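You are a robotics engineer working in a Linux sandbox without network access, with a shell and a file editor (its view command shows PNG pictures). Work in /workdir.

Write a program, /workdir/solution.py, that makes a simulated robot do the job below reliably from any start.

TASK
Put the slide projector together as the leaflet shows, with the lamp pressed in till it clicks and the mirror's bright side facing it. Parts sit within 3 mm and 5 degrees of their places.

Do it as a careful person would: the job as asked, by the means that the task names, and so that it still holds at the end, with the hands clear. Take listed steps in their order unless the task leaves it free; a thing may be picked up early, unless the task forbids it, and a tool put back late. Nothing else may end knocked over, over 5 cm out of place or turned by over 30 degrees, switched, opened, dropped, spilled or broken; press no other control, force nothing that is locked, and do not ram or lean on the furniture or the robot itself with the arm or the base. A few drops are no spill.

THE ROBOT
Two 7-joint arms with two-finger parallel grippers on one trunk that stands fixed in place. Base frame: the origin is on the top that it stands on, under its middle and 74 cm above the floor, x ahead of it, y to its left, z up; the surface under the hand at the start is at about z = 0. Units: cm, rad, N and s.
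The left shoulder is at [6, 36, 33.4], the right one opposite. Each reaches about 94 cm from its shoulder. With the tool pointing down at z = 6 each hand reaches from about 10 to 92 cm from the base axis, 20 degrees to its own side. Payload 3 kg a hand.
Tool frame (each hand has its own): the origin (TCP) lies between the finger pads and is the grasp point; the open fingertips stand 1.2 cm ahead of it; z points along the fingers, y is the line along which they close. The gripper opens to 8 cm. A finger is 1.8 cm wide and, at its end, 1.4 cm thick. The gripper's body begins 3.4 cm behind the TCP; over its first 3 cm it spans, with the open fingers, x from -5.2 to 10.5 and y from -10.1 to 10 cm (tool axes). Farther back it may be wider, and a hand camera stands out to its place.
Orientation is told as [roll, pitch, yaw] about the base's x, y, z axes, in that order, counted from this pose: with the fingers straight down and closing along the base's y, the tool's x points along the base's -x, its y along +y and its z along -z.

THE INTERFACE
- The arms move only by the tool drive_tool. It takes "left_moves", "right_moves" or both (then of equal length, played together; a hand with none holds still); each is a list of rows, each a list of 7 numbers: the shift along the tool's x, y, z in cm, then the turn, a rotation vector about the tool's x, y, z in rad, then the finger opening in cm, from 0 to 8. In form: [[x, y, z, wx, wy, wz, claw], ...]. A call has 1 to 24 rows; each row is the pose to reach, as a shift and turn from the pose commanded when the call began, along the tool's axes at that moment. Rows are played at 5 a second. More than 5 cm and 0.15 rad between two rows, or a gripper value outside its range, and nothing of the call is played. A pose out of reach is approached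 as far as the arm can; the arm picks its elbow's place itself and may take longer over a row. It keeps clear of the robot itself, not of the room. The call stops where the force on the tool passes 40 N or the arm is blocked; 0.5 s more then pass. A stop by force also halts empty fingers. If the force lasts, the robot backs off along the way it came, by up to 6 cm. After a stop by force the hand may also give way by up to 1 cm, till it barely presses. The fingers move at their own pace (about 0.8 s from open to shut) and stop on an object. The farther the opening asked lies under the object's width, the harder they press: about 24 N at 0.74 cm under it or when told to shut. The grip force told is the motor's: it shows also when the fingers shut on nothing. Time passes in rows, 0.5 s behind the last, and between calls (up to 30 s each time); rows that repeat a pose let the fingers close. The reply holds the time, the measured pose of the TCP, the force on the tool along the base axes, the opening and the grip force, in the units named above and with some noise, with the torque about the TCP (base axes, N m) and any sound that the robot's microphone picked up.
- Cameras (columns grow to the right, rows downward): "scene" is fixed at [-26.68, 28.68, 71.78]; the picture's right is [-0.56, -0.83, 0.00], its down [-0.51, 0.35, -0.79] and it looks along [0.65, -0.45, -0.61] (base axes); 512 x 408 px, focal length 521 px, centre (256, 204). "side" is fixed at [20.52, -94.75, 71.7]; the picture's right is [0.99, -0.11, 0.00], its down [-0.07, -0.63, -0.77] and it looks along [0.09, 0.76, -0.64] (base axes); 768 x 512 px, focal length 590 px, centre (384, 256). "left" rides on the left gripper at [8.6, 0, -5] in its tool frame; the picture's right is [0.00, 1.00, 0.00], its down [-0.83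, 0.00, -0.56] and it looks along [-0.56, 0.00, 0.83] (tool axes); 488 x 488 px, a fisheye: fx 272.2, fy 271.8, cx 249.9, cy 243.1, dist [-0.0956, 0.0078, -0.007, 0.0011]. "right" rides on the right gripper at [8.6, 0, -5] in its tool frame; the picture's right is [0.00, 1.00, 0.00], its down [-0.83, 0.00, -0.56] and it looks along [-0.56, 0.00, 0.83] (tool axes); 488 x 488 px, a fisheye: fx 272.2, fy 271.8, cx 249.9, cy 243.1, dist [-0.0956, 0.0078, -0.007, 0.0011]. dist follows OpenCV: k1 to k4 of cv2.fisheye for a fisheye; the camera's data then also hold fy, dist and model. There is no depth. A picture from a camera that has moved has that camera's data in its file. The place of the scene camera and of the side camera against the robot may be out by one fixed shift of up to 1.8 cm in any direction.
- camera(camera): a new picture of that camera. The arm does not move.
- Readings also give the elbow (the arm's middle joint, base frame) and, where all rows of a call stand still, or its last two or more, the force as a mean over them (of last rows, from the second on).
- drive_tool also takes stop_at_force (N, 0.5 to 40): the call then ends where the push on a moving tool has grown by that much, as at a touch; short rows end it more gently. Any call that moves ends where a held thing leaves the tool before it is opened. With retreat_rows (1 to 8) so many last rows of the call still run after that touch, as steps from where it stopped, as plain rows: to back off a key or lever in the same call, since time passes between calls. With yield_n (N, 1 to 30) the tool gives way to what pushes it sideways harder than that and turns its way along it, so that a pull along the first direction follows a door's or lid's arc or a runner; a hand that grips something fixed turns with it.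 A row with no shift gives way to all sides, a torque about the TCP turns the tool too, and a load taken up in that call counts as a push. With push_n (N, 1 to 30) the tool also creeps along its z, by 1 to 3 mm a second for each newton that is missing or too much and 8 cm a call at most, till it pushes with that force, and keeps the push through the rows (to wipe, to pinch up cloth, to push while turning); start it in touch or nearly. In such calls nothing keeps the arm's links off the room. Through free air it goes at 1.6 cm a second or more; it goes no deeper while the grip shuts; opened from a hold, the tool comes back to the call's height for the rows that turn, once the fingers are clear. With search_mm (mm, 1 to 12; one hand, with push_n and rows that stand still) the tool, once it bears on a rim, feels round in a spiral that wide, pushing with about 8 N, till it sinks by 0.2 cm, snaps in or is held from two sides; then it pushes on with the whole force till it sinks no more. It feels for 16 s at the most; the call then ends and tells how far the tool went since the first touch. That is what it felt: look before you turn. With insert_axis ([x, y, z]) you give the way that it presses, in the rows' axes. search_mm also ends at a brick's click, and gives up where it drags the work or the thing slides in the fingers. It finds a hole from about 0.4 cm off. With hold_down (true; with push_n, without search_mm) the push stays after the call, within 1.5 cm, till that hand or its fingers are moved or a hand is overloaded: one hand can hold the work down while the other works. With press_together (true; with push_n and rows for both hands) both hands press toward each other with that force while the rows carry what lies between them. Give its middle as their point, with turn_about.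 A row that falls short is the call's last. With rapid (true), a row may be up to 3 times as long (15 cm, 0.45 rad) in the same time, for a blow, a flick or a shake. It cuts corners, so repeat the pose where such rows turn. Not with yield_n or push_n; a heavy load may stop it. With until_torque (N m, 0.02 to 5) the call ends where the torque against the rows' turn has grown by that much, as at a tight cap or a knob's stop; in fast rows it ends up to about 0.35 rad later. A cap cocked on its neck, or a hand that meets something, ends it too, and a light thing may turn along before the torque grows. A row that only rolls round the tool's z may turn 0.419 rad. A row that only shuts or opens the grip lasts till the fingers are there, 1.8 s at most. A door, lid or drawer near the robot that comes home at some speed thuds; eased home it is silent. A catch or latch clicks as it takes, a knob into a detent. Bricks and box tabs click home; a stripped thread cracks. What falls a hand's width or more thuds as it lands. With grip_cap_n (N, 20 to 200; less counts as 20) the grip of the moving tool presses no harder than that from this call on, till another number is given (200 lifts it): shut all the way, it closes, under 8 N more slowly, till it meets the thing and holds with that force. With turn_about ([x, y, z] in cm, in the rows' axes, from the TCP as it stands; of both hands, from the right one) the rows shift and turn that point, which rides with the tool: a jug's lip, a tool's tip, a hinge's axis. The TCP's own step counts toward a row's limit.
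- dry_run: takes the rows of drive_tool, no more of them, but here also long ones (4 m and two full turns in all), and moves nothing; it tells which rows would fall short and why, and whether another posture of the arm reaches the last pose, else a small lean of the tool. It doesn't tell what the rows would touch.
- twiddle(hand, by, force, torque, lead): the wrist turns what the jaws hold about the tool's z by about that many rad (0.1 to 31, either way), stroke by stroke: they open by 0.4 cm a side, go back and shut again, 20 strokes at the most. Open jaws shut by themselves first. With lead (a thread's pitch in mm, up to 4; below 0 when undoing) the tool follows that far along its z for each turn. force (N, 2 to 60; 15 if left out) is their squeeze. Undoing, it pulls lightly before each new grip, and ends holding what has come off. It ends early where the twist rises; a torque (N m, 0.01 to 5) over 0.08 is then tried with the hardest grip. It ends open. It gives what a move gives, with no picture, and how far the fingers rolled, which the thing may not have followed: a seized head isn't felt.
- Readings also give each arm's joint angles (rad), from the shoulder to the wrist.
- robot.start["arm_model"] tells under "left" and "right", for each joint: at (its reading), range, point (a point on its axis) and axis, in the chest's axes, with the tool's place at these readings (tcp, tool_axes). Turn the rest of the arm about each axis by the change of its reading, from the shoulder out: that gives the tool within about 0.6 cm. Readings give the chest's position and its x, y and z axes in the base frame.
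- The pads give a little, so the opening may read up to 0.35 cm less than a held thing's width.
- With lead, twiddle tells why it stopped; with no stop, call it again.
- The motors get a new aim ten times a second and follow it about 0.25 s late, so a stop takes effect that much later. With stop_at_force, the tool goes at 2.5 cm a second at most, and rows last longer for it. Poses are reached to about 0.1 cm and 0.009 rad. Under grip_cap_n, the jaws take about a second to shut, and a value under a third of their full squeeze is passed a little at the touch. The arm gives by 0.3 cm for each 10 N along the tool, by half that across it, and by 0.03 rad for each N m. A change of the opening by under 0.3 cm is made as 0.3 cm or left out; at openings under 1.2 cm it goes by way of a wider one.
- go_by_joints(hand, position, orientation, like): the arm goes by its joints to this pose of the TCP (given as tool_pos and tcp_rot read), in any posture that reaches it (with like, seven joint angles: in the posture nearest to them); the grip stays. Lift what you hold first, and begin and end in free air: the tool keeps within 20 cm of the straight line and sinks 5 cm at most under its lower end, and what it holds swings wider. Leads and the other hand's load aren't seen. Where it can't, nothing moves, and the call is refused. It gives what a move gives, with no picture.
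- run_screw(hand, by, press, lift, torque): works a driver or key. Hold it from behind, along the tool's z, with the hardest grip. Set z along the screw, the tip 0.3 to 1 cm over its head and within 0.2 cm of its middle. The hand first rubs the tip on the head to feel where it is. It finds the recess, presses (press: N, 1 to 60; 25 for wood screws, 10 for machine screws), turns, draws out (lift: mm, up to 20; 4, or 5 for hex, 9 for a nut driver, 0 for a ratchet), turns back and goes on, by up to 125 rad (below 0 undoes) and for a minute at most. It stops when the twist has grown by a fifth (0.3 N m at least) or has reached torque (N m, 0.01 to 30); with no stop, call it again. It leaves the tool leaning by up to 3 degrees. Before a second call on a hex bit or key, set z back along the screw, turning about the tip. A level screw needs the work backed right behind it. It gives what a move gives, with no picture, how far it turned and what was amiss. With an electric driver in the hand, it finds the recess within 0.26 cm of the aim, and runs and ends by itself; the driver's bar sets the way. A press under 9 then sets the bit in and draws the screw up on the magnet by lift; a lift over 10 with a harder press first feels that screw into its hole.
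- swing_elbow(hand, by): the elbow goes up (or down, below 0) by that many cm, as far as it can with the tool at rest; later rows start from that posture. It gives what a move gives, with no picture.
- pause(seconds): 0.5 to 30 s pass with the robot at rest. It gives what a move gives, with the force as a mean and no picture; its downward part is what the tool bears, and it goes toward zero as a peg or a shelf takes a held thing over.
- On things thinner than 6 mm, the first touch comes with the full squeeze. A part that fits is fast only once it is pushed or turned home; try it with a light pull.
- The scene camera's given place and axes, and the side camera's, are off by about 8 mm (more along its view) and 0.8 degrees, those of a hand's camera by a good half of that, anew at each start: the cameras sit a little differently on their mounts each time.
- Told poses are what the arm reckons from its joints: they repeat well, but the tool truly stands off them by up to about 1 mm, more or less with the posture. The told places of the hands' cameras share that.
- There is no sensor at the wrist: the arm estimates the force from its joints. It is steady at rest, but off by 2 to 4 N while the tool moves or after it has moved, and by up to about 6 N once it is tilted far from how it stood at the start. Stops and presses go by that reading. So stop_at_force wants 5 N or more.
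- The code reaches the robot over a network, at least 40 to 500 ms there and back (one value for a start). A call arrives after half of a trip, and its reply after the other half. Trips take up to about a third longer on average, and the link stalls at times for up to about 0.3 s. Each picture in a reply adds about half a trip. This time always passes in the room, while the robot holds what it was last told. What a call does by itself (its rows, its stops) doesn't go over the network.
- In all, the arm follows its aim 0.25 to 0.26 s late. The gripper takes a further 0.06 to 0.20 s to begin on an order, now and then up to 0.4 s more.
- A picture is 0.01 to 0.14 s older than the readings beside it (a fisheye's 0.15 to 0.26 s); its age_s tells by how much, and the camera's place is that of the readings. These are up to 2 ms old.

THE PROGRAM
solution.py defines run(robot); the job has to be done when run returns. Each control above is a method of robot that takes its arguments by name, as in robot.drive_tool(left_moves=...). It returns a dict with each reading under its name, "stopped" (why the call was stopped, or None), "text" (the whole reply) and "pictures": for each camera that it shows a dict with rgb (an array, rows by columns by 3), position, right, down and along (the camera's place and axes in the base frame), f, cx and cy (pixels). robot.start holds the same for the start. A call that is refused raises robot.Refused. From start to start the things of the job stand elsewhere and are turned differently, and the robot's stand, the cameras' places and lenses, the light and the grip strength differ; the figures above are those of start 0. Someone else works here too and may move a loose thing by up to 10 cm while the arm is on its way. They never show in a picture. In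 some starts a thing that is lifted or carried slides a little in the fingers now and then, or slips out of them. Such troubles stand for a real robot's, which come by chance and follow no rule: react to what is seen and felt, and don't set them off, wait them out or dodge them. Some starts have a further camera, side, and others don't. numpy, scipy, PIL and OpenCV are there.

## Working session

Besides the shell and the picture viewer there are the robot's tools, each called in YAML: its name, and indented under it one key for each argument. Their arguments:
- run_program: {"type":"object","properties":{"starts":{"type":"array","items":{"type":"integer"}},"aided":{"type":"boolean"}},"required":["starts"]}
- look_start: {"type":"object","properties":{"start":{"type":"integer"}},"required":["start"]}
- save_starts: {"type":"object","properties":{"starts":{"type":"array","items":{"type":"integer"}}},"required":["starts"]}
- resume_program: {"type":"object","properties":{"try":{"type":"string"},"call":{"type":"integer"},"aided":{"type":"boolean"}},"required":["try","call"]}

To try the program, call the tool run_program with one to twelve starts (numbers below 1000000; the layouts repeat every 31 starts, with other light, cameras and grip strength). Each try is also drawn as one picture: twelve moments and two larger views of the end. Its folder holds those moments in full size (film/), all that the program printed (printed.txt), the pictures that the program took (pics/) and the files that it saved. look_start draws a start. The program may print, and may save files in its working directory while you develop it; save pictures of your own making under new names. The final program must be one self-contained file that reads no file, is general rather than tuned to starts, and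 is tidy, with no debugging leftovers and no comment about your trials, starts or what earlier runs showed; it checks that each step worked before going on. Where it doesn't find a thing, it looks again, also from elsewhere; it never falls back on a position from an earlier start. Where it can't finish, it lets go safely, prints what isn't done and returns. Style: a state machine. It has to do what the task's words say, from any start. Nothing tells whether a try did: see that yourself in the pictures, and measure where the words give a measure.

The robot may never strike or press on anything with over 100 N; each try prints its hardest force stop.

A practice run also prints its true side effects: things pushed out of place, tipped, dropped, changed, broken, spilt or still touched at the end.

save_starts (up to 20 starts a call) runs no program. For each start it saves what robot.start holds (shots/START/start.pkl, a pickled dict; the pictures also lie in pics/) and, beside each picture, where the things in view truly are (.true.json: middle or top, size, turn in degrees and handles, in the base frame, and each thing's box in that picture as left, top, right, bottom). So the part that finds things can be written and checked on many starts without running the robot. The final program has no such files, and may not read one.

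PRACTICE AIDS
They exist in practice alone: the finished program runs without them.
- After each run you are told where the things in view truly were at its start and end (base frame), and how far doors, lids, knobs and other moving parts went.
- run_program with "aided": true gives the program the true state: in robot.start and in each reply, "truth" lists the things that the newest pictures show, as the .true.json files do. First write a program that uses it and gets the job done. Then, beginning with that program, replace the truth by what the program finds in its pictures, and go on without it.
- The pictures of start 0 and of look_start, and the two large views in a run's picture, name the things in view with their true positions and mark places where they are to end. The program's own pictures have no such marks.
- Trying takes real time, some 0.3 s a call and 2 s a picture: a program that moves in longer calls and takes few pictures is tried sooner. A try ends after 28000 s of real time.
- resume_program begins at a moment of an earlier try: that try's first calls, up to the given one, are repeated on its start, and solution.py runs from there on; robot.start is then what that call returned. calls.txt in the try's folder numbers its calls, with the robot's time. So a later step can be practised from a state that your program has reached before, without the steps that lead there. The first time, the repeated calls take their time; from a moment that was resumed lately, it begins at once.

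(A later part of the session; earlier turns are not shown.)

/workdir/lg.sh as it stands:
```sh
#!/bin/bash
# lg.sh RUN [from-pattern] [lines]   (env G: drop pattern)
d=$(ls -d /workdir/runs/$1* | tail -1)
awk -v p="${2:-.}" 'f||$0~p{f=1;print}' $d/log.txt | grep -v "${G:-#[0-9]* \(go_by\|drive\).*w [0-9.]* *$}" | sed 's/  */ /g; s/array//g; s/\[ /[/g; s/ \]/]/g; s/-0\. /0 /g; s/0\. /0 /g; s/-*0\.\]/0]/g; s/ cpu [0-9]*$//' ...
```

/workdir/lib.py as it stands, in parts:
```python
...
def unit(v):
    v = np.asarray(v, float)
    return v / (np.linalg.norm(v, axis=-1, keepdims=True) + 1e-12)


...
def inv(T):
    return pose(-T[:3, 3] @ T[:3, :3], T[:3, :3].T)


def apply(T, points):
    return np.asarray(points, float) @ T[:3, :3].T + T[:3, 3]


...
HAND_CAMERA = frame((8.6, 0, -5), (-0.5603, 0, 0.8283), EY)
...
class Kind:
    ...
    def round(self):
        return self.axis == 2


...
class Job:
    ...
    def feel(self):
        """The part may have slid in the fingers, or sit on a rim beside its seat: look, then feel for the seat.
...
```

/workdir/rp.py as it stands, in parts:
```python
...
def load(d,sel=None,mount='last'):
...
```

run_program:
  starts: [12,15,17,18,20,21,22,23]
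  aided: true

```text
start 12: the program ran to its end; ended at 510 s after 300 calls; force stops 0; side effects: none; picture: runs/027_start12/film.png
truly, at the start (base frame, cm): lamp mirror middle [42.7, 16.5, 4.3], turned -90.0 degrees; condenser lens middle [42.7, 8.5, 4.3], turned -90.0 degrees; heat filter middle [33.7, 16.5, 4.3], turned -90.0 degrees; condenser lens middle [33.7, 8.5, 4.3], turned -90.0 degrees; slide carrier middle [24.7, 8.5, 4.3], turned -90.0 degrees; lens barrel middle [23.2, -38.9, 2.9], turned 170.0 degrees; lamp hood middle [45.5, -47.8, 5.8], turned 177.0 degrees; projector lamp middle [43.4, 22.5, 1.7], turned 53.0 degrees; projector leaflet middle [60.8, -15.0, 13.3], turned -90.0 degrees; projector hood board middle [32.4, -46.6, 1.7], turned -80.0 degrees; record player platter middle [98.5, 36.0, 12.7], turned to -0.0 degrees (shut 0.0, open 360.0); projector bed middle [33.7, -15.0, 2.9], turned -90.0 degrees; projector glass board middle [33.7, 12.5, 1.1], turned -90.0 degrees
truly, at the end (base frame, cm): lamp mirror middle [33.7, -2.8, 5.9], turned -90.0 degrees; condenser lens middle [33.7, -10.2, 5.9], turned -90.0 degrees; heat filter middle [33.7, -13.7, 5.9], turned -90.0 degrees; condenser lens middle [33.7, -17.2, 5.9], turned -90.0 degrees; slide carrier middle [33.7, -21.2, 5.9], turned -90.0 degrees; lens barrel middle [33.7, -26.9, 5.4], turned -90.0 degrees; lamp hood middle [33.7, -10.1, 7.5], turned -90.0 degrees; projector lamp middle [33.7, -6.4, 5.8], turned -54.0 degrees
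truly, parts that move: record player platter turns from 0 (shut) to 360 (open) degrees: -0 at the start, -0 to -0 on the way, -0 at the end
lamp: fitted
mirror: fitted
condenser: fitted
condenser: fitted
heat filter: fitted
hood: fitted
slide carrier: fitted
lens barrel: fitted
The projector is assembled.

start 15: the program ran to its end; ended at 745 s after 369 calls; force stops 0; side effects: none; picture: runs/027_start15/film.png
truly, at the start (base frame, cm): lamp mirror middle [32.7, 6.5, 4.3], turned -90.0 degrees; condenser lens middle [32.7, -1.5, 4.3], turned -90.0 degrees; heat filter middle [23.7, 6.5, 4.3], turned -90.0 degrees; condenser lens middle [23.7, -1.5, 4.3], turned -90.0 degrees; slide carrier middle [14.7, -1.5, 4.3], turned -90.0 degrees; lens barrel middle [34.9, -28.7, 2.1], turned -166.0 degrees; lamp hood middle [30.5, -60.8, 5.8], turned -69.0 degrees; projector lamp middle [33.2, -9.5, 1.3], turned -67.0 degrees; projector leaflet middle [51.2, -23.8, 13.3], turned -89.0 degrees; projector hood board middle [23.4, -54.7, 1.7], turned -87.0 degrees; projector glass board middle [23.7, 2.5, 1.1], turned -90.0 degrees; projector bed middle [23.7, -25.0, 2.9], turned -90.0 degrees
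truly, at the end (base frame, cm): lamp mirror middle [23.5, -12.7, 5.9], turned -90.0 degrees; condenser lens middle [23.5, -27.1, 5.9], turned 91.0 degrees; heat filter middle [23.5, -23.6, 5.9], turned -90.0 degrees; condenser lens middle [23.5, -20.1, 5.9], turned -90.0 degrees; slide carrier middle [23.6, -31.1, 5.9], turned 90.0 degrees; lens barrel middle [23.6, -36.8, 5.4], turned -90.0 degrees; lamp hood middle [23.6, -20.1, 7.5], turned -90.0 degrees; projector lamp middle [23.5, -16.3, 5.8], turned 18.0 degrees
truly, parts that move: record player platter turns from 0 (shut) to 360 (open) degrees: -0 at the start, -0 to -0 on the way, -0 at the end
lamp: fitted
mirror: fitted
condenser: fitted
condenser: fitted
heat filter: fitted
hood: fitted
slide carrier: fitted
lens barrel: it lies otherwise than planned for
lens barrel: it does not go in
lens barrel: fitted
The projector is assembled.

start 17: the program ran to its end; ended at 543 s after 298 calls; force stops 0; side effects: none; picture: runs/027_start17/film.png
truly, at the start (base frame, cm): lamp mirror middle [42.7, 16.5, 4.3], turned -90.0 degrees; condenser lens middle [42.7, 8.5, 4.3], turned -90.0 degrees; heat filter middle [33.7, 16.5, 4.3], turned -90.0 degrees; condenser lens middle [33.7, 8.5, 4.3], turned -90.0 degrees; slide carrier middle [24.7, 8.5, 4.3], turned -90.0 degrees; lens barrel middle [45.1, -28.9, 2.1], turned -162.0 degrees; lamp hood middle [18.0, -19.1, 5.1], turned 96.0 degrees; projector lamp middle [38.1, 25.3, 1.3], turned 5.0 degrees; projector leaflet middle [61.1, -17.9, 13.3], turned -92.0 degrees; projector bed middle [33.7, -15.0, 2.9], turned -90.0 degrees; projector hood board middle [31.7, -47.3, 1.7], turned -85.0 degrees; record player platter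 middle [98.5, 36.0, 12.7], turned to -0.0 degrees (shut 0.0, open 360.0)
truly, at the end (base frame, cm): lamp mirror middle [33.7, -2.8, 5.9], turned -90.0 degrees; condenser lens middle [33.7, -10.2, 5.9], turned -90.0 degrees; heat filter middle [33.7, -13.7, 5.9], turned -90.0 degrees; condenser lens middle [33.7, -17.2, 5.9], turned -90.0 degrees; slide carrier middle [33.7, -21.2, 5.9], turned -90.0 degrees; lens barrel middle [33.6, -26.9, 5.4], turned -90.0 degrees; lamp hood middle [33.8, -10.1, 7.5], turned -90.0 degrees; projector lamp middle [33.7, -6.4, 5.8], turned -152.0 degrees
truly, parts that move: record player platter turns from 0 (shut) to 360 (open) degrees: -0 at the start, -0 to -0 on the way, -0 at the end
lamp: the jaws missed it
lamp: it is no longer where it was
lamp: fitted
mirror: fitted
condenser: fitted
condenser: fitted
heat filter: fitted
hood: fitted
slide carrier: fitted
lens barrel: fitted
The projector is assembled.

start 18: the program ran to its end; ended at 607 s after 335 calls; force stops 0; side effects: none; picture: runs/027_start18/film.png
truly, at the start (base frame, cm): lamp mirror middle [42.0, 17.1, 4.3], turned -90.0 degrees; condenser lens middle [42.0, 9.1, 4.3], turned -90.0 degrees; heat filter middle [33.0, 17.1, 4.3], turned -90.0 degrees; condenser lens middle [33.0, 9.1, 4.3], turned -90.0 degrees; slide carrier middle [24.0, 9.2, 4.3], turned -90.0 degrees; lens barrel middle [19.5, -28.8, 2.1], turned -167.0 degrees; lamp hood middle [35.2, -49.4, 5.8], turned 105.0 degrees; projector lamp middle [30.3, 5.7, 2.1], turned 175.0 degrees; projector leaflet middle [60.2, -15.4, 13.3], turned -88.0 degrees; projector hood board middle [32.1, -44.5, 1.7], turned -87.0 degrees; projector bed middle [33.7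, -15.0, 2.9], turned -90.0 degrees
truly, at the end (base frame, cm): lamp mirror middle [33.7, -2.8, 5.9], turned -90.0 degrees; condenser lens middle [33.7, -10.2, 5.9], turned -90.0 degrees; heat filter middle [33.7, -13.7, 5.9], turned -90.0 degrees; condenser lens middle [33.7, -17.2, 5.9], turned -90.0 degrees; slide carrier middle [33.7, -21.2, 5.9], turned -90.0 degrees; lens barrel middle [33.6, -26.9, 5.4], turned -90.0 degrees; lamp hood middle [33.7, -10.2, 7.5], turned -90.0 degrees; projector lamp middle [33.7, -6.4, 5.8], turned -13.0 degrees
truly, parts that move: record player platter turns from 0 (shut) to 360 (open) degrees: -0 at the start, -0 to -0 on the way, -0 at the end
lamp: fitted
mirror: fitted
condenser: fitted
condenser: fitted
heat filter: fitted
hood: fitted
slide carrier: fitted
lens barrel: it hung badly and was laid down
lens barrel: the jaws missed it
lens barrel: it is no longer where it was
lens barrel: fitted
The projector is assembled.

start 20: the program ran to its end; ended at 1079 s after 629 calls; force stops 0; side effects: none; picture: runs/027_start20/film.png
truly, at the start (base frame, cm): lamp mirror middle [41.5, 5.8, 4.3], turned -96.0 degrees; condenser lens middle [40.7, -2.2, 4.3], turned -96.0 degrees; heat filter middle [32.6, 6.7, 4.3], turned -96.0 degrees; condenser lens middle [31.8, -1.3, 4.3], turned -96.0 degrees; slide carrier middle [22.8, -0.4, 4.3], turned -96.0 degrees; lens barrel middle [18.7, -18.0, 2.1], turned 28.0 degrees; lamp hood middle [32.3, -64.2, 5.7], turned 4.0 degrees; projector lamp middle [15.6, 17.4, 1.3], turned -70.0 degrees; projector hood board middle [33.5, -53.0, 1.7], turned -87.0 degrees; projector leaflet middle [61.3, -26.6, 13.3], turned -89.0 degrees; projector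 glass board middle [32.2, 2.7, 1.1], turned -96.0 degrees; projector bed middle [33.7, -25.0, 2.9], turned -90.0 degrees; record player platter middle [98.5, 26.0, 12.7], turned to -0.0 degrees (shut 0.0, open 360.0)
truly, at the end (base frame, cm): lamp mirror middle [33.7, -12.8, 5.9], turned -90.0 degrees; condenser lens middle [33.7, -27.2, 5.9], turned -90.0 degrees; heat filter middle [33.7, -23.7, 5.9], turned -90.0 degrees; condenser lens middle [33.7, -20.2, 5.9], turned -90.0 degrees; slide carrier middle [33.7, -31.2, 5.9], turned -90.0 degrees; lens barrel middle [33.7, -36.9, 5.4], turned -90.0 degrees; lamp hood middle [33.7, -20.1, 7.5], turned -90.0 degrees; projector lamp middle [33.7, -16.4, 5.8], turned -151.0 degrees
truly, parts that move: record player platter turns from 0 (shut) to 360 (open) degrees: -0 at the start, -0 to -0 on the way, -0 at the end
lamp: it did not click
lamp: it lies otherwise than planned for
lamp: it did not click
lamp: it lies otherwise than planned for
lamp: it is no longer where it was
lamp: it is nowhere to be seen
lamp: it did not click
lamp: it lies otherwise than planned for
lamp: it did not click
lamp: it lies otherwise than planned for
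lamp: it did not click
lamp: it is no longer where it was
lamp: fitted
mirror: fitted
condenser: fitted
condenser: fitted
heat filter: fitted
hood: the hand met something on its way down
hood: the hand met something on its way down
hood: fitted
slide carrier: fitted
lens barrel: fitted
The projector is assembled.

start 21: the program ran to its end; ended at 648 s after 318 calls; force stops 0; side effects: none; picture: runs/027_start21/film.png
truly, at the start (base frame, cm): lamp mirror middle [42.7, 16.5, 4.3], turned -90.0 degrees; condenser lens middle [42.7, 8.5, 4.3], turned -90.0 degrees; heat filter middle [33.7, 16.5, 4.3], turned -90.0 degrees; condenser lens middle [33.7, 8.5, 4.3], turned -90.0 degrees; slide carrier middle [24.7, 8.5, 4.3], turned -90.0 degrees; lens barrel middle [44.6, -44.1, 2.9], turned 60.0 degrees; lamp hood middle [41.5, -56.1, 5.8], turned -175.0 degrees; projector lamp middle [20.8, -14.6, 1.3], turned -160.0 degrees; projector leaflet middle [60.2, -15.6, 13.3], turned -90.0 degrees; projector glass board middle [33.7, 12.5, 1.1], turned -90.0 degrees; projector bed middle [33.7, -15.0, 2.9], turned -90.0 degrees; record player platter middle [98.5, 36.0, 12.7], turned to -0.0 degrees (shut 0.0, open 360.0); projector hood board middle [31.7, -46.8, 1.7], turned -100.0 degrees
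truly, at the end (base frame, cm): lamp mirror middle [33.6, -2.8, 5.9], turned -90.0 degrees; condenser lens middle [33.6, -10.2, 5.9], turned -90.0 degrees; heat filter middle [33.7, -13.7, 5.9], turned -90.0 degrees; condenser lens middle [33.6, -17.2, 5.9], turned -90.0 degrees; slide carrier middle [33.6, -21.2, 5.9], turned -90.0 degrees; lens barrel middle [33.7, -26.9, 5.4], turned -90.0 degrees; lamp hood middle [33.7, -10.1, 7.5], turned -90.0 degrees; projector lamp middle [33.7, -6.4, 5.8], turned -43.0 degrees
truly, parts that move: record player platter turns from 0 (shut) to 360 (open) degrees: -0 at the start, -0 to -0 on the way, -0 at the end
lamp: the hand met something on its way down
lamp: it is no longer where it was
lamp: fitted
mirror: fitted
condenser: fitted
condenser: fitted
heat filter: fitted
hood: fitted
slide carrier: fitted
lens barrel: fitted
The projector is assembled.

start 22: the program ran to its end; ended at 577 s after 342 calls; force stops 0; side effects: none; picture: runs/027_start22/film.png
truly, at the start (base frame, cm): lamp mirror middle [41.1, 10.8, 4.3], turned -100.0 degrees; condenser lens middle [39.8, 3.0, 4.3], turned -100.0 degrees; heat filter middle [32.2, 12.4, 4.3], turned -100.0 degrees; condenser lens middle [30.9, 4.5, 4.3], turned -100.0 degrees; slide carrier middle [22.0, 6.0, 4.3], turned -100.0 degrees; lens barrel middle [19.3, -44.9, 2.9], turned 70.0 degrees; lamp hood middle [41.2, -51.2, 5.8], turned -174.0 degrees; projector lamp middle [24.2, -9.5, 1.3], turned -122.0 degrees; projector leaflet middle [60.8, -19.1, 13.3], turned -92.0 degrees; projector bed middle [33.7, -20.0, 2.9], turned -90.0 degrees; projector glass board middle [31.6, 8.4, 1.1], turned -100.0 degrees; projector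 hood board middle [31.4, -52.1, 1.7], turned -96.0 degrees
truly, at the end (base frame, cm): lamp mirror middle [33.7, -7.8, 5.9], turned -90.0 degrees; condenser lens middle [33.7, -15.2, 5.9], turned -90.0 degrees; heat filter middle [33.7, -18.7, 5.9], turned -90.0 degrees; condenser lens middle [33.7, -22.2, 5.9], turned -90.0 degrees; slide carrier middle [33.7, -26.2, 5.9], turned -90.0 degrees; lens barrel middle [33.7, -31.9, 5.4], turned -91.0 degrees; lamp hood middle [33.7, -15.2, 7.5], turned -90.0 degrees; projector lamp middle [33.7, -11.4, 5.8], turned 0.0 degrees
lamp: fitted
mirror: fitted
condenser: fitted
condenser: fitted
heat filter: fitted
hood: fitted
slide carrier: fitted
lens barrel: it does not go in
lens barrel: it does not go in
lens barrel: it does not go in
lens barrel: it does not go in
lens barrel: fitted
The projector is assembled.

start 23: the program ran to its end; ended at 479 s after 280 calls; force stops 1, the hardest at 40 N; side effects: none; picture: runs/027_start23/film.png
truly, at the start (base frame, cm): lamp mirror middle [42.7, 16.5, 4.3], turned -90.0 degrees; condenser lens middle [42.7, 8.5, 4.3], turned -90.0 degrees; heat filter middle [33.7, 16.5, 4.3], turned -90.0 degrees; condenser lens middle [33.7, 8.5, 4.3], turned -90.0 degrees; slide carrier middle [24.7, 8.5, 4.3], turned -90.0 degrees; lens barrel middle [20.2, -25.2, 2.1], turned 19.0 degrees; lamp hood middle [46.3, -47.0, 5.8], turned -14.0 degrees; projector lamp middle [42.2, -10.2, 1.3], turned 114.0 degrees; projector leaflet middle [60.4, -16.2, 13.3], turned -89.0 degrees; projector glass board middle [33.7, 12.5, 1.1], turned -90.0 degrees; projector bed middle [33.7, -15.0, 2.9], turned -90.0 degrees; projector hood board middle [31.9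, -43.9, 1.7], turned -87.0 degrees
truly, at the end (base frame, cm): lamp mirror middle [33.7, -2.8, 5.9], turned -90.0 degrees; condenser lens middle [33.7, -10.2, 5.9], turned -90.0 degrees; heat filter middle [33.7, -13.7, 5.9], turned -90.0 degrees; condenser lens middle [33.7, -17.2, 5.9], turned -90.0 degrees; slide carrier middle [33.7, -21.2, 5.9], turned -91.0 degrees; lens barrel middle [33.7, -26.9, 5.4], turned -90.0 degrees; lamp hood middle [33.7, -10.1, 7.5], turned -90.0 degrees; projector lamp middle [33.7, -6.4, 5.8], turned 44.0 degrees
lamp: fitted
mirror: fitted
condenser: fitted
condenser: fitted
heat filter: fitted
hood: fitted
slide carrier: fitted
lens barrel: fitted
The projector is assembled.
```

```bash
cd /workdir && awk '/^press/{f=1} /^(advance|recover)/{f=0} f' runs/027_start20/log.txt | grep -v go_by | sed 's/  */ /g; s/array//g; s/\[ /[/g; s/ \]/]/g' | cut -c1-130 | head -42; python sts.py "lamp|hood" 027_start20 | cut -c1-200; python sts.py "lens" 027_start22 027_start15 027_start18| cut -c1-330; grep -B3 -A3 STOP runs/027_start23/log.txt | sed 's/  */ /g; s/\[ /[/g' | cut -c1-130
```

```text
press lamp cpu 32
 #67 drive l t132 [33.68 -16.37 20.88] F [2. -1. 0.] w 0.0 
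 #68 drive l t134 [33.69 -16.37 12.29] F [-0. -1. 1.] w 0.0 
 #69 drive l t135 [33.67 -16.35 10.89] F [0. -0. 2.] w 0.0 
 #70 drive l t137 [33.7 -16.35 10.71] F [1. -1. 1.] w 0.0 
 #71 drive l t138 [33.69 -16.36 10.46] F [1. -1. 0.] w 0.0 
 #72 drive l t139 [33.71 -16.41 10.45] F [1. -0. 4.] w 0.0 
 #73 drive l t140 [33.7 -16.44 10.46] F [1. -0. 8.] w 0.0 
 #74 drive l t142 [33.74 -16.4 10.45] F [0. -1. 12.] w 0.0 
 #75 drive l t143 [33.72 -16.43 10.45] F [1. 0. 14.] w 0.0 
 #76 drive l t144 [33.73 -16.39 10.44] F [0. -0. 18.] w 0.0 
 #77 drive l t146 [33.7 -16.39 10.43] F [0. 1. 21.] w 0.0 
 #78 drive l t147 [33.55 -16.04 11.09] F [0. 1. -0.] w 0.0 
 #79 drive l t148 [33.67 -16.41 20.89] F [1. 0. -2.] w 0.0 
TROUBLE it did not click
press lamp cpu 35
 #111 drive l t203 [33.69 -16.37 20.83] F [0. -0. -0.] w 0.0 
 #112 drive l t205 [33.65 -16.37 12.27] F [1. -0. 0.] w 0.0 
 #113 drive l t206 [33.7 -16.36 10.89] F [0. -1. 1.] w 0.0 
 #114 drive l t208 [33.71 -16.37 10.68] F [1. -1. 2.] w 0.0 
 #115 drive l t209 [33.7 -16.36 10.49] F [-0. -0. 2.] w 0.0 
 #116 drive l t210 [33.72 -16.4 10.47] F [-1. 0. 6.] w 0.0 
 #117 drive l t212 [33.71 -16.41 10.45] F [-0. 1. 10.] w 0.0 
 #118 drive l t213 [33.74 -16.38 10.44] F [-1. -0. 13.] w 0.0 
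 #119 drive l t214 [33.72 -16.4 10.44] F [-0. 0. 14.] w 0.0 
 #120 drive l t216 [33.68 -16.4 10.43] F [-1. 1. 17.] w 0.0 
 #121 drive l t217 [33.72 -16.4 10.42] F [-2. 1. 21.] w 0.0 
 #122 drive l t218 [33.59 -16.15 11.08] F [1. -1. -0.] w 0.0 
 #123 drive l t219 [33.62 -16.32 20.93] F [-0. -0. 0.] w 0.0 
TROUBLE it did not click
press lamp cpu 78
 #235 drive l t414 [33.68 -16.35 20.8] F [1. 0. 0.] w 0.0 
 #236 drive l t416 [33.68 -16.34 12.33] F [0. 0. 1.] w 0.0 
 #237 drive l t418 [33.67 -16.36 10.9] F [-0. 0. 1.] w 0.0 
 #238 drive l t419 [33.7 -16.35 10.68] F [0. 0. 1.] w 0.0 
 #239 drive l t421 [33.69 -16.35 10.48] F [0. 0. 1.] w 0.0 
 #240 drive l t422 [33.72 -16.44 10.46] F [-0. 1. 6.] w 0.0 
 #241 drive l t423 [33.71 -16.46 10.45] F [0. 1. 9.] w 0.0 
 #242 drive l t424 [33.72 -16.39 10.44] F [0. 1. 11.] w 0.0 
 #243 drive l t426 [33.7 -16.42 10.44] F [0. 1. 14.] w 0.0 
 #244 drive l t427 [33.71 -16.39 10.43] F [0. 1. 18.] w 0.0 
 #245 drive l t428 [33.74 -16.4 10.42] F [0. 1. 22.] w 0.0 
027_start20
   lamp rf H.63/.65(0.13,0.00) H.55/.57(0.14,0.01) B.04 ^.09 ST.37/.39 !it did not click
   lamp rf !it lies otherwise 
   lamp rf H.53/.57(0.14,0.01) B.17 ^.12 ST.42/.43 !it did not click
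   lamp rf !it lies otherwise 
   lamp rf !it is no longer wh !it is nowhere to b
   lamp rf H.55/.57(0.15,0.01) H.54/.56(0.09,0.01) B.13 ^.11 ST.40/.42 !it did not click
   lamp rf !it lies otherwise 
   lamp rf H.48/.49(0.11,0.01) H.53/.54(0.11,0.01) B.14 ^.12 ST.42/.44 !it did not click
   lamp rf !it lies otherwise 
   lamp rf H.51/.51(0.15,0.00) H.64/.66(0.11,0.01) B.18 ^.06 ST.42/.44 !it did not click
   lamp lf !it is no longer wh
   lamp lf H.47/.49(0.20,0.01) H.51/.52(0.05,0.01) B-.02 ^.23 ST.32/.35
   hood rr !the hand met somet
   hood rr !the hand met somet
   hood rrR H.43/.43(0.09,0.01) H.53/.53(0.08,0.01) ^.03
   hood lf H.48/.48(0.04,0.00) H.40/.40(0.04,0.00) B0 ^.04 ST.53/.54
027_start15
   lens b lf !it lies otherwise 
   lens b rrR H.35/.40(0.20,0.03) H.38/.39(0.08,0.00) ^.04
   lens b lf H.22/.22(0.13,0.01) H.27/.27(0.02,0.00) B-.13 ^.86 feel H.27/.27(0.02,0.00) !it does not go in H.25/.25(0.03,0.00) B-.12 ^.08 feel H.27/.27(0.03,0.00) ^.11 ST.32/.34 ST.59/.59 ST.67/.69 ST.53/.53
027_start18
   lens b lrR H.21/.28(0.45,1.22) !it hung badly and 
   lens b lf !the jaws missed it
   lens b lf !it is no longer wh
   lens b lf H.33/.33(0.13,0.02) H.34/.34(0.02,0.00) B.03 ^.04 feel H.26/.26(0.02,0.00) ^.05 ST.42/.43 ST.63/.63 ST.63/.63 ST.49/.52
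027_start22
   lens b rrR H.44/.54(0.24,0.06) H.45/.45(0.05,0.00) ^-.05
   lens b rf H.36/.38(0.10,0.02) H.31/.35(0.08,0.00) B.02 ^1.13 feel H.34/.36(0.12,0.01) !it does not go in H.35/.36(0.06,0.01) B.01 ^1.10 feel H.35/.36(0.10,0.02) !it does not go in H.36/.36(0.07,0.00) B.02 ^1.24 feel H.35/.36(0.03,
   lens b rf H.36/.36(0.02,0.00) B0 ^1.19 feel H.27/.27(0.03,0.01) !it does not go in H.28/.36(0.19,0.08) B.01 ^1.25 feel H.35/.35(0.06,0.01) !it does not go in H.37/.37(0.07,0.00) B.02 ^-.04 feel H.36/.37(0.08,0.01) ^.04 ST.50/.52 S
lower hood cpu 52
 #216 drive r t371 [33.62 -12.08 19.87] F [1. -0. -1.] w 6.95 
 #217 drive r t377 [33.65 -12.07 10.28] F [1. -1. -1.] w 6.95 
 #218 drive r t378 [33.69 -12.04 9.31] F [0. -1. -2.] w 6.96 STOP the force on the tool passed its limit at 40 N (the readings are
 above 0.03
release hood cpu 52
 #219 drive r t380 [33.7 -12.02 9.28] F [-0. -1. -0.] w 7.96 
```

```bash
cd /workdir && awk '/^choose lens/{f=1} f' runs/027_start22/log.txt | grep "TOUCH\|move \|follow_bed\|held\|find_bed\|view" | sed 's/  */ /g; s/array//g; s/\[ /[/g; s/ \]/]/g' | cut -c1-170 | grep -v "view" | sed -n '5,60p'; grep "  bed " runs/027_start22/log.txt | cut -c1-60; grep -B6 "^advance lamp" runs/027_start20/log.txt | sed 's/  */ /g; s/\[ /[/g' | cut -c1-130; python - <<'E'
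import pickle,glob
for f in sorted(glob.glob('/workdir/runs/027_start22/v*feel.pkl')):
    r=pickle.load(open(f,'rb')); print(f[-13:],[(t['centre'],t['yaw']) for t in r['truth'] if 'barrel' in t['name']],[ (p[:3,3].round(2),p[:3,2].round(3)) for k,p,_ in r['things'] if 'barrel' in k])
E
```

```text
 move lens barrel right final w 4.3 [-0.69 0. 2.6] [0.97 0. -0.26] take [57.82 -49.36 2.82] [0.25 -0.26 -0.93] 6.1 put [34.02 -34.41 6.03] [-0.48 0.26 -0.84] 5.3
 held True 0.36 0.38 0.38 [-0.02 0.03 -0.1 -0. -0.02 0.]
 held True 0.31 0.35 0.35 [-0.01 -0.01 0.08 0. -0. -0.]
 #278 drive r t470 [33.96 -34.41 7.12] F [-0. -1. -3.] w 4.32 TOUCH 
 held True 0.34 0.34 0.36 [0.12 -0.05 0.04 0. -0. -0.01]
 held True 0.35 0.34 0.36 [0.03 0.01 -0.06 -0. 0.01 0.]
 #286 drive r t484 [33.91 -34.46 7.01] F [-1. -3. 0.] w 4.32 TOUCH 
 held True 0.35 0.36 0.36 [0.1 0.01 -0.01 -0. 0.02 0.]
 held True 0.36 0.36 0.36 [0.07 -0. -0.01 0. 0. -0.]
 #294 drive r t498 [33.99 -34.77 7.1] F [-2. -1. 1.] w 4.32 TOUCH 
 held True 0.35 0.35 0.36 [-0.03 -0. -0.01 -0. 0.01 0.]
find_bed lens barrel cpu 62
 follow_bed 3 [33.66 -19.96 0.02] -1.569 same
 move lens barrel right final w 4.32 [-0.5 0.01 2.87] [0.97 0. -0.24] put [33.94 -34.68 5.86] [-0.48 0.24 -0.84] 5.32
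 held True 0.36 0.36 0.36 [-0. -0.01 0.02 0. 0. -0.]
 #314 drive r t532 [33.92 -34.36 7.05] F [-1. -0. -2.] w 4.32 TOUCH 
 held True 0.27 0.27 0.27 [0.02 0.01 -0.03 0. 0.01 -0.]
 held True 0.28 0.36 0.36 [-0.19 -0.03 0.05 0. 0.08 -0.01]
 #322 drive r t546 [33.95 -34.82 7.15] F [-1. -2. -1.] w 4.32 TOUCH 
 held True 0.35 0.35 0.35 [0.06 0.04 -0.04 -0. 0.01 0.]
 held True 0.37 0.37 0.37 [0.01 -0.02 0.07 0. 0. -0.]
 #331 drive r t562 [34.02 -34.51 5.89] F [-1. 1. -0.] w 4.32 TOUCH 
 held True 0.36 0.36 0.37 [0.01 -0. -0.08 -0. 0.01 0.]
   bed [ 33.66 -19.96   0.02] -1.5694 [array([-0.28,  0.22, 
 #402 drive l t680 [33.73 -16.38 10.44] F [-1. 1. 12.] w 0.0 
 #403 drive l t681 [33.71 -16.41 10.44] F [-1. 1. 13.] w 0.0 
 #404 drive l t683 [33.73 -16.41 10.43] F [-1. 1. 16.] w 0.0 
 #405 drive l t684 [33.7 -16.35 10.35] F [-2. 3. 20.] w 0.0 HEARD snap
 #406 drive l t685 [33.52 -16.14 11.22] F [-0. 1. -0.] w 0.0 
 #407 drive l t686 [33.64 -16.38 20.87] F [-1. 0. -0.] w 0.0 
advance lamp cpu 103
v025_feel.pkl [([19.3, -44.9, 2.9], 70.0)] [(array([ 19.27, -44.88,   3.04]), array([0.35 , 0.937, 0.003]))]
v030_feel.pkl [([19.3, -44.9, 2.9], 70.0)] [(array([ 19.27, -44.88,   3.04]), array([0.35 , 0.937, 0.003]))]
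v046_feel.pkl [([33.7, -31.7, 6.7], -91.0)] [(array([ 33.67, -31.82,   6.59]), array([-0.   , -1.   , -0.002]))]
v048_feel.pkl [([33.7, -31.8, 6.6], -91.0)] [(array([ 33.62, -31.71,   6.56]), array([ 0.003, -1.   ,  0.001]))]
v050_feel.pkl [([33.7, -32.1, 6.6], -90.0)] [(array([ 33.71, -31.88,   6.66]), array([ 0.006, -1.   , -0.002]))]
v055_feel.pkl [([33.8, -31.7, 6.7], -92.0)] [(array([ 33.63, -31.49,   6.6 ]), array([ 0.005, -1.   , -0.003]))]
v057_feel.pkl [([33.7, -32.3, 6.7], -91.0)] [(array([ 33.65, -32.13,   6.66]), array([-0.001, -1.   ,  0.   ]))]
v059_feel.pkl [([33.8, -32.0, 5.4], -90.0)] [(array([ 33.72, -31.73,   5.38]), array([ 0.005, -1.   ,  0.   ]))]
```

```bash
cd /workdir && cat > e9.py <<'E'
from rp import *
import re
rows=[]
for d in sorted(sum([glob.glob('/workdir/runs/%s*'%r) for r in ('020','021','026','027')],[])):
    fs=sorted(glob.glob(d+'/v*.pkl')); R=[pickle.load(open(f,'rb')) for f in fs]; groups=[]; prev=None
    for f,r in zip(fs,R):
        if r['held']=='lens barrel':
            if prev is None or 'approach' in prevf: groups.append([])
            groups[-1].append(r)
        prev,prevf=r,f
    for g in groups:
        tr=[]
        for r in g:
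            t=[t for t in r['truth'] if 'barrel' in t['name']]
            if t: tr.append(apply(inv(r['tool']),t[0]['centre']))
        if not tr or abs(g[0]['grip'][1,2])>0.1: continue
        c=np.mean(tr,0); e=[float((apply(r['grip'],(0,0,.055))-c)@r['grip'][:3,2]) for r in g]
        eye=unit(apply(inv(g[0]['grip']),HAND_CAMERA[:3,3]))[2]
        if np.ptp(tr,axis=0).max()<.35: rows.append(e[:3]+[e[-1]]*(3-len(e))); print(d[-11:],'eye %.2f'%eye,np.round(e,2)[:8])
R=np.array(rows); print(R.mean(0),R.std(0))
E
OMP_NUM_THREADS=1 python e9.py; python sts.py ".*feel" 027 | grep -v "lens b" | cut -c1-200 | grep -v "^027"
```

```text
020_start14 eye 0.01 [-0.17  0.07]
020_start14 eye -0.49 [-0.01 -0.    0.  ]
/020_start2 eye -0.49 [-0.18 -0.17 -0.13]
/020_start3 eye -0.49 [0.19 0.15 0.11]
020_start30 eye -0.74 [0.04 0.09 0.01]
020_start30 eye -0.49 [0.08 0.05 0.04]
/020_start4 eye -0.49 [ 0.12 -0.02  0.07]
/020_start9 eye 0.78 [-0.    0.05  0.04]
/020_start9 eye 0.78 [-0.04  0.  ]
/020_start9 eye 0.78 [-0.15 -0.04]
/020_start9 eye 0.78 [-0.06 -0.02]
/020_start9 eye 0.90 [-0.06 -0.05]
/020_start9 eye 0.78 [-0.25 -0.18 -0.07]
/020_start9 eye 0.78 [-0.03  0.04  0.03]
/020_start9 eye 0.90 [-0.07 -0.02]
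/020_start9 eye 0.78 [-0.07  0.01  0.02]
/020_start9 eye 0.90 [-0.09 -0.03]
/020_start9 eye 0.78 [-0.01 -0.01  0.05]
/020_start9 eye 0.90 [-0.1  -0.01]
/020_start9 eye 0.78 [-0.06  0.    0.05]
/020_start9 eye 0.78 [-0.08 -0.01  0.08]
/020_start9 eye 0.90 [-0.07 -0.03]
/020_start9 eye 0.78 [-0.1  -0.02 -0.  ]
021_start10 eye -0.52 [-0.1  -0.09 -0.11 -0.1  -0.12]
021_start30 eye -0.74 [0.14 0.15 0.17 0.14 0.03]
026_start11 eye -0.49 [-0.02 -0.07]
026_start13 eye -0.24 [-0.12 -0.13]
026_start13 eye -0.50 [-0.02  0.09]
026_start16 eye -0.52 [ 0.01 -0.07 -0.05]
026_start16 eye -0.50 [ 0.16 -0.02]
026_start19 eye -0.53 [-0.15 -0.14]
/026_start6 eye -0.50 [0.1  0.07]
/026_start8 eye -0.53 [-0.04 -0.04]
027_start12 eye -0.49 [-0.08 -0.09  0.11]
027_start15 eye 0.53 [-0.28 -0.19]
027_start15 eye 0.78 [-0.09  0.02  0.    0.    0.  ]
027_start17 eye 0.78 [-0.18 -0.13  0.05]
027_start18 eye -0.79 [-0.11]
027_start18 eye -0.74 [0.1  0.09 0.07]
027_start20 eye -0.49 [ 0.01  0.01 -0.05]
027_start21 eye -0.49 [0.09 0.14 0.31]
027_start21 eye -0.49 [0.09 0.13 0.05]
027_start23 eye -0.52 [ 0.    0.01 -0.03]
[-0.038 -0.012  0.004] [0.104 0.085 0.088]
   heat f rf H.80/.80(0.12,0.02) H.79/.79(0.05,0.00) B-.02 ^2.27 feel H.70/.72(0.04,0.01) ^.04 ST.62/.63
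   conden lf H.52/.52(0.04,0.01) H.53/.53(0.06,0.00) B-.05 ^2.10 feel H.45/.46(0.04,0.00) ^-.23 ST.51/.54
   heat f lf H.73/.73(0.06,0.02) H.73/.73(0.03,0.00) B-.33 ^2.17 feel H.67/.68(0.02,0.01) ^-.00 ST.60/.62
   slide  lf H.70/.71(0.03,0.00) H.72/.73(0.06,0.00) B-.22 ^2.15 feel H.72/.72(0.02,0.01) ^-.01 ST.66/.70
   lamp lf H.63/.64(0.06,0.01) H.55/.57(0.10,0.01) B0 ^.78 feel H.52/.55(0.02,0.00) ^-.07 ST.45/.47
   heat f rf H.75/.75(0.14,0.02) H.76/.76(0.03,0.00) B-.09 ^2.18 feel H.65/.67(0.03,0.01) ^-.04 ST.62/.64
   conden lf H.53/.54(0.04,0.01) H.58/.58(0.01,0.01) B-.01 ^2.13 feel H.50/.50(0.01,0.01) ^-.05 ST.51/.53
   heat f rf H.75/.76(0.08,0.01) H.78/.78(0.03,0.00) B-.08 ^2.16 feel H.73/.72(0.04,0.01) ^.02 ST.60/.64
```

```bash
cd /workdir && cat > tk.py <<'E'
# tk.py RUN name : true track of a part over the views
import sys,glob,pickle
d=sorted(glob.glob('/workdir/runs/%s*'%sys.argv[1]))[-1]; last=None
for f in sorted(glob.glob(d+'/v*.pkl')):
    r=pickle.load(open(f,'rb')); t=[(t['centre'],t['yaw']) for t in r['truth'] or [] if t['name'].endswith(sys.argv[2]) ]
    if t and t!=last: print(f.split('/')[-1][1:-4],*t,end='; '); last=t
print()
E
python tk.py 027_start18 barrel; python tk.py 027_start17 "projector lamp"; python tk.py 027_start21 "projector lamp"; python tk.py 027_start20 "projector lamp" | cut -c1-900;  python tk.py 027_start20 "lamp hood"; W=170 ./lg.sh 027_start18 "^choose.lens" 32 | grep -v "view\|^recover\|^check_grip"; W=170 ./lg.sh 027_start20 "^choose.hood" 30 | grep "move\|TOUCH\|follow hood"
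```

```text
000_survey ([19.5, -28.8, 2.1], -167.0); 043_checkgrip ([19.4, -28.8, 15.1], -170.0); 044_seek ([60.0, 25.8, 2.1], -35.0); 047_approach ([67.6, 17.4, 2.2], -83.0); 049_checkgrip ([67.6, 17.4, 15.2], -83.0); 050_checkgrip ([33.6, -26.9, 15.2], -89.0); 051_feel ([33.7, -27.0, 5.4], -90.0); 052_inspect ([33.6, -26.9, 5.4], -90.0); 
000_survey ([38.1, 25.3, 1.3], 5.0); 011_checkgrip ([38.3, 23.8, 14.1], 5.0); 012_checkgrip ([58.0, 27.0, 14.2], 32.0); 013_approach ([58.0, 27.0, 1.3], 44.0); 014_approach ([62.5, 32.0, 1.3], 42.0); 016_checkgrip ([62.5, 32.1, 14.3], 43.0); 017_checkgrip ([33.7, -6.4, 16.3], -156.0); 018_feel ([33.7, -6.5, 6.5], -156.0); 019_inspect ([33.7, -6.4, 5.9], -152.0); 020_approach ([33.7, -6.4, 5.8], -152.0); 
000_survey ([20.8, -14.6, 1.3], -160.0); 011_approach ([21.8, -9.1, 1.3], 21.0); 013_checkgrip ([22.1, -9.0, 14.3], 23.0); 014_checkgrip ([58.1, 27.1, 14.3], 93.0); 015_approach ([58.0, 26.9, 1.3], 90.0); 016_checkgrip ([58.0, 27.0, 14.3], 90.0); 017_checkgrip ([33.8, -6.4, 16.3], -43.0); 018_inspect ([33.7, -6.4, 5.9], -43.0); 019_approach ([33.7, -6.4, 5.8], -43.0); 
000_survey ([15.6, 17.4, 1.3], -70.0); 011_checkgrip ([15.6, 17.4, 14.3], -68.0); 012_checkgrip ([33.8, -16.4, 16.2], 148.0); 013_inspect ([33.7, -16.4, 5.9], 148.0); 014_approach ([33.7, -16.4, 5.9], 149.0); 016_checkgrip ([33.8, -16.5, 16.3], 150.0); 017_inspect ([33.7, -16.4, 5.9], 164.0); 041_checkgrip ([33.7, -16.5, 16.5], 165.0); 042_checkgrip ([33.6, -16.5, 16.5], -150.0); 043_inspect ([33.7, -16.4, 5.9], -150.0); 046_checkgrip ([33.7, -16.5, 16.1], -150.0); 047_checkgrip ([33.6, -16.5, 16.4], -75.0); 048_inspect ([33.7, -16.4, 5.9], -78.0); 051_checkgrip ([33.9, -16.5, 16.5], -78.0); 052_checkgrip ([33.7, -16.4, 16.5], -108.0); 053_inspect ([33.7, -16.4, 5.9],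 -109.0); 054_approach ([33.7, -16.4, 5.9], -107.0); 063_checkgrip ([33.7, -16.4, 16.5], -107.0); 064_checkgrip ([33.7, -16.4, 16.5], -152.0); 065_inspect ([33.7, -16.4, 5.9], -151.0); 066_approach ([33.7, -16.4, 5.8], -151.
000_survey ([32.3, -64.2, 5.7], 4.0); 083_approach ([32.4, -64.2, 5.7], 3.0); 084_approach ([32.4, -64.1, 5.7], 3.0); 085_checkgrip ([32.4, -64.1, 18.8], 3.0); 086_checkgrip ([58.1, 12.9, 18.1], 90.0); 087_approach ([58.0, 12.9, 5.1], 90.0); 088_checkgrip ([58.0, 12.9, 18.0], 90.0); 089_checkgrip ([33.7, -20.0, 18.0], -90.0); 090_inspect ([33.7, -20.1, 7.5], -90.0); 
choose lens barrel
 move lens barrel left relay w 4.25 rough [-0.53 -0.03 -2.13] [0.98 0.04 -0.22] take [21.44 -28.34 2.5] [0.16 -0.01 -0.99] 6.0 put [17.53 -16.57 2.68] [0.12 -0.18 -0.98] 
approach lens barrel
 REFUSED go_by_joints it found no way there; nothing moved
 REFUSED go_by_joints it found no way there; nothing moved
 REFUSED go_by_joints it found no way there; nothing moved
 follow lens barrel True 0.53 0.51 [19.56 -28.78 2.15] tilt 0.00 moved 0.23 0.06
grasp lens barrel
 held True 0.21 0.25 0.28 [0.21 0.21 0.45 0.17 -1.22 0.12]
replan lens barrel
set_down lens barrel
 #277 drive l t511 [57.99 26.93 2.65] F [0 -1. 3.] w 4.03 TOUCH 
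TROUBLE it hung badly and was laid down
choose lens barrel
seek lens barrel
 search lens barrel 0.57 (([59.99, 25.86, 2.12]), ([0.83, -0.56, 0.05])) 2s
 follow lens barrel True 0.52 0.47 [59.95 25.84 2.27] tilt 0.03 moved 0.16 0.02
choose lens barrel
 move lens barrel left final w 4.3 [0 0 2.6] [0.97 0 -0.26] take [62.09 24.37 2.35] [-0.19 0.13 -0.97] 6.1 put [33.62 -29.54 5.43] [0 0.26 -0.97] 5.3
approach lens barrel
 follow lens barrel True 0.52 0.49 [59.94 25.84 2.15] tilt 0.00 moved 0.12 0.03
grasp lens barrel
TROUBLE the jaws missed it
choose lens barrel
 move hood right relay w 7.0 [0 0 2.95] [-0.3 0 -0.96] take [32.53 -64.47 7.47] [-0.31 0.17 -0.94] 8.0 put [58. 13.04 6.85] [-0.21 0.21 -0.96] 8
 follow hood True 0.70 0.49 [32.44 -63.84 4.63] tilt 0.22 moved 0.07 0.01
 #512 drive r t863 [32.52 -64.61 9.52] F [0 -1. -4.] w 8.01 TOUCH 
 move hood right relay w 7.0 [2. 0 2.95] [-0.3 0 -0.96] take [34.47 -64.33 7.52] [-0.31 0.19 -0.93] 8.0 put [59.41 11.62 6.85] [-0.21 0.21 -0.96] 8
 follow hood True 0.71 0.43 [32.53 -63.74 4.63] tilt 0.25 moved 0.13 0.04
 #520 drive r t878 [34.56 -64.43 9.86] F [2. -1. -2.] w 8.01 TOUCH 
 move hood right relay w 3.4 rough [-3.7 0 5.3] [0 0 -1.] take [28.91 -65.26 9.77] [-0.01 0.25 -0.97] 5.2 put [58. 9.34 9.2] [0 0 -1.] 4.4
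 follow hood True 0.59 0.36 [32.5 -63.84 4.54] tilt 0.24 moved 0.13 0.01
```

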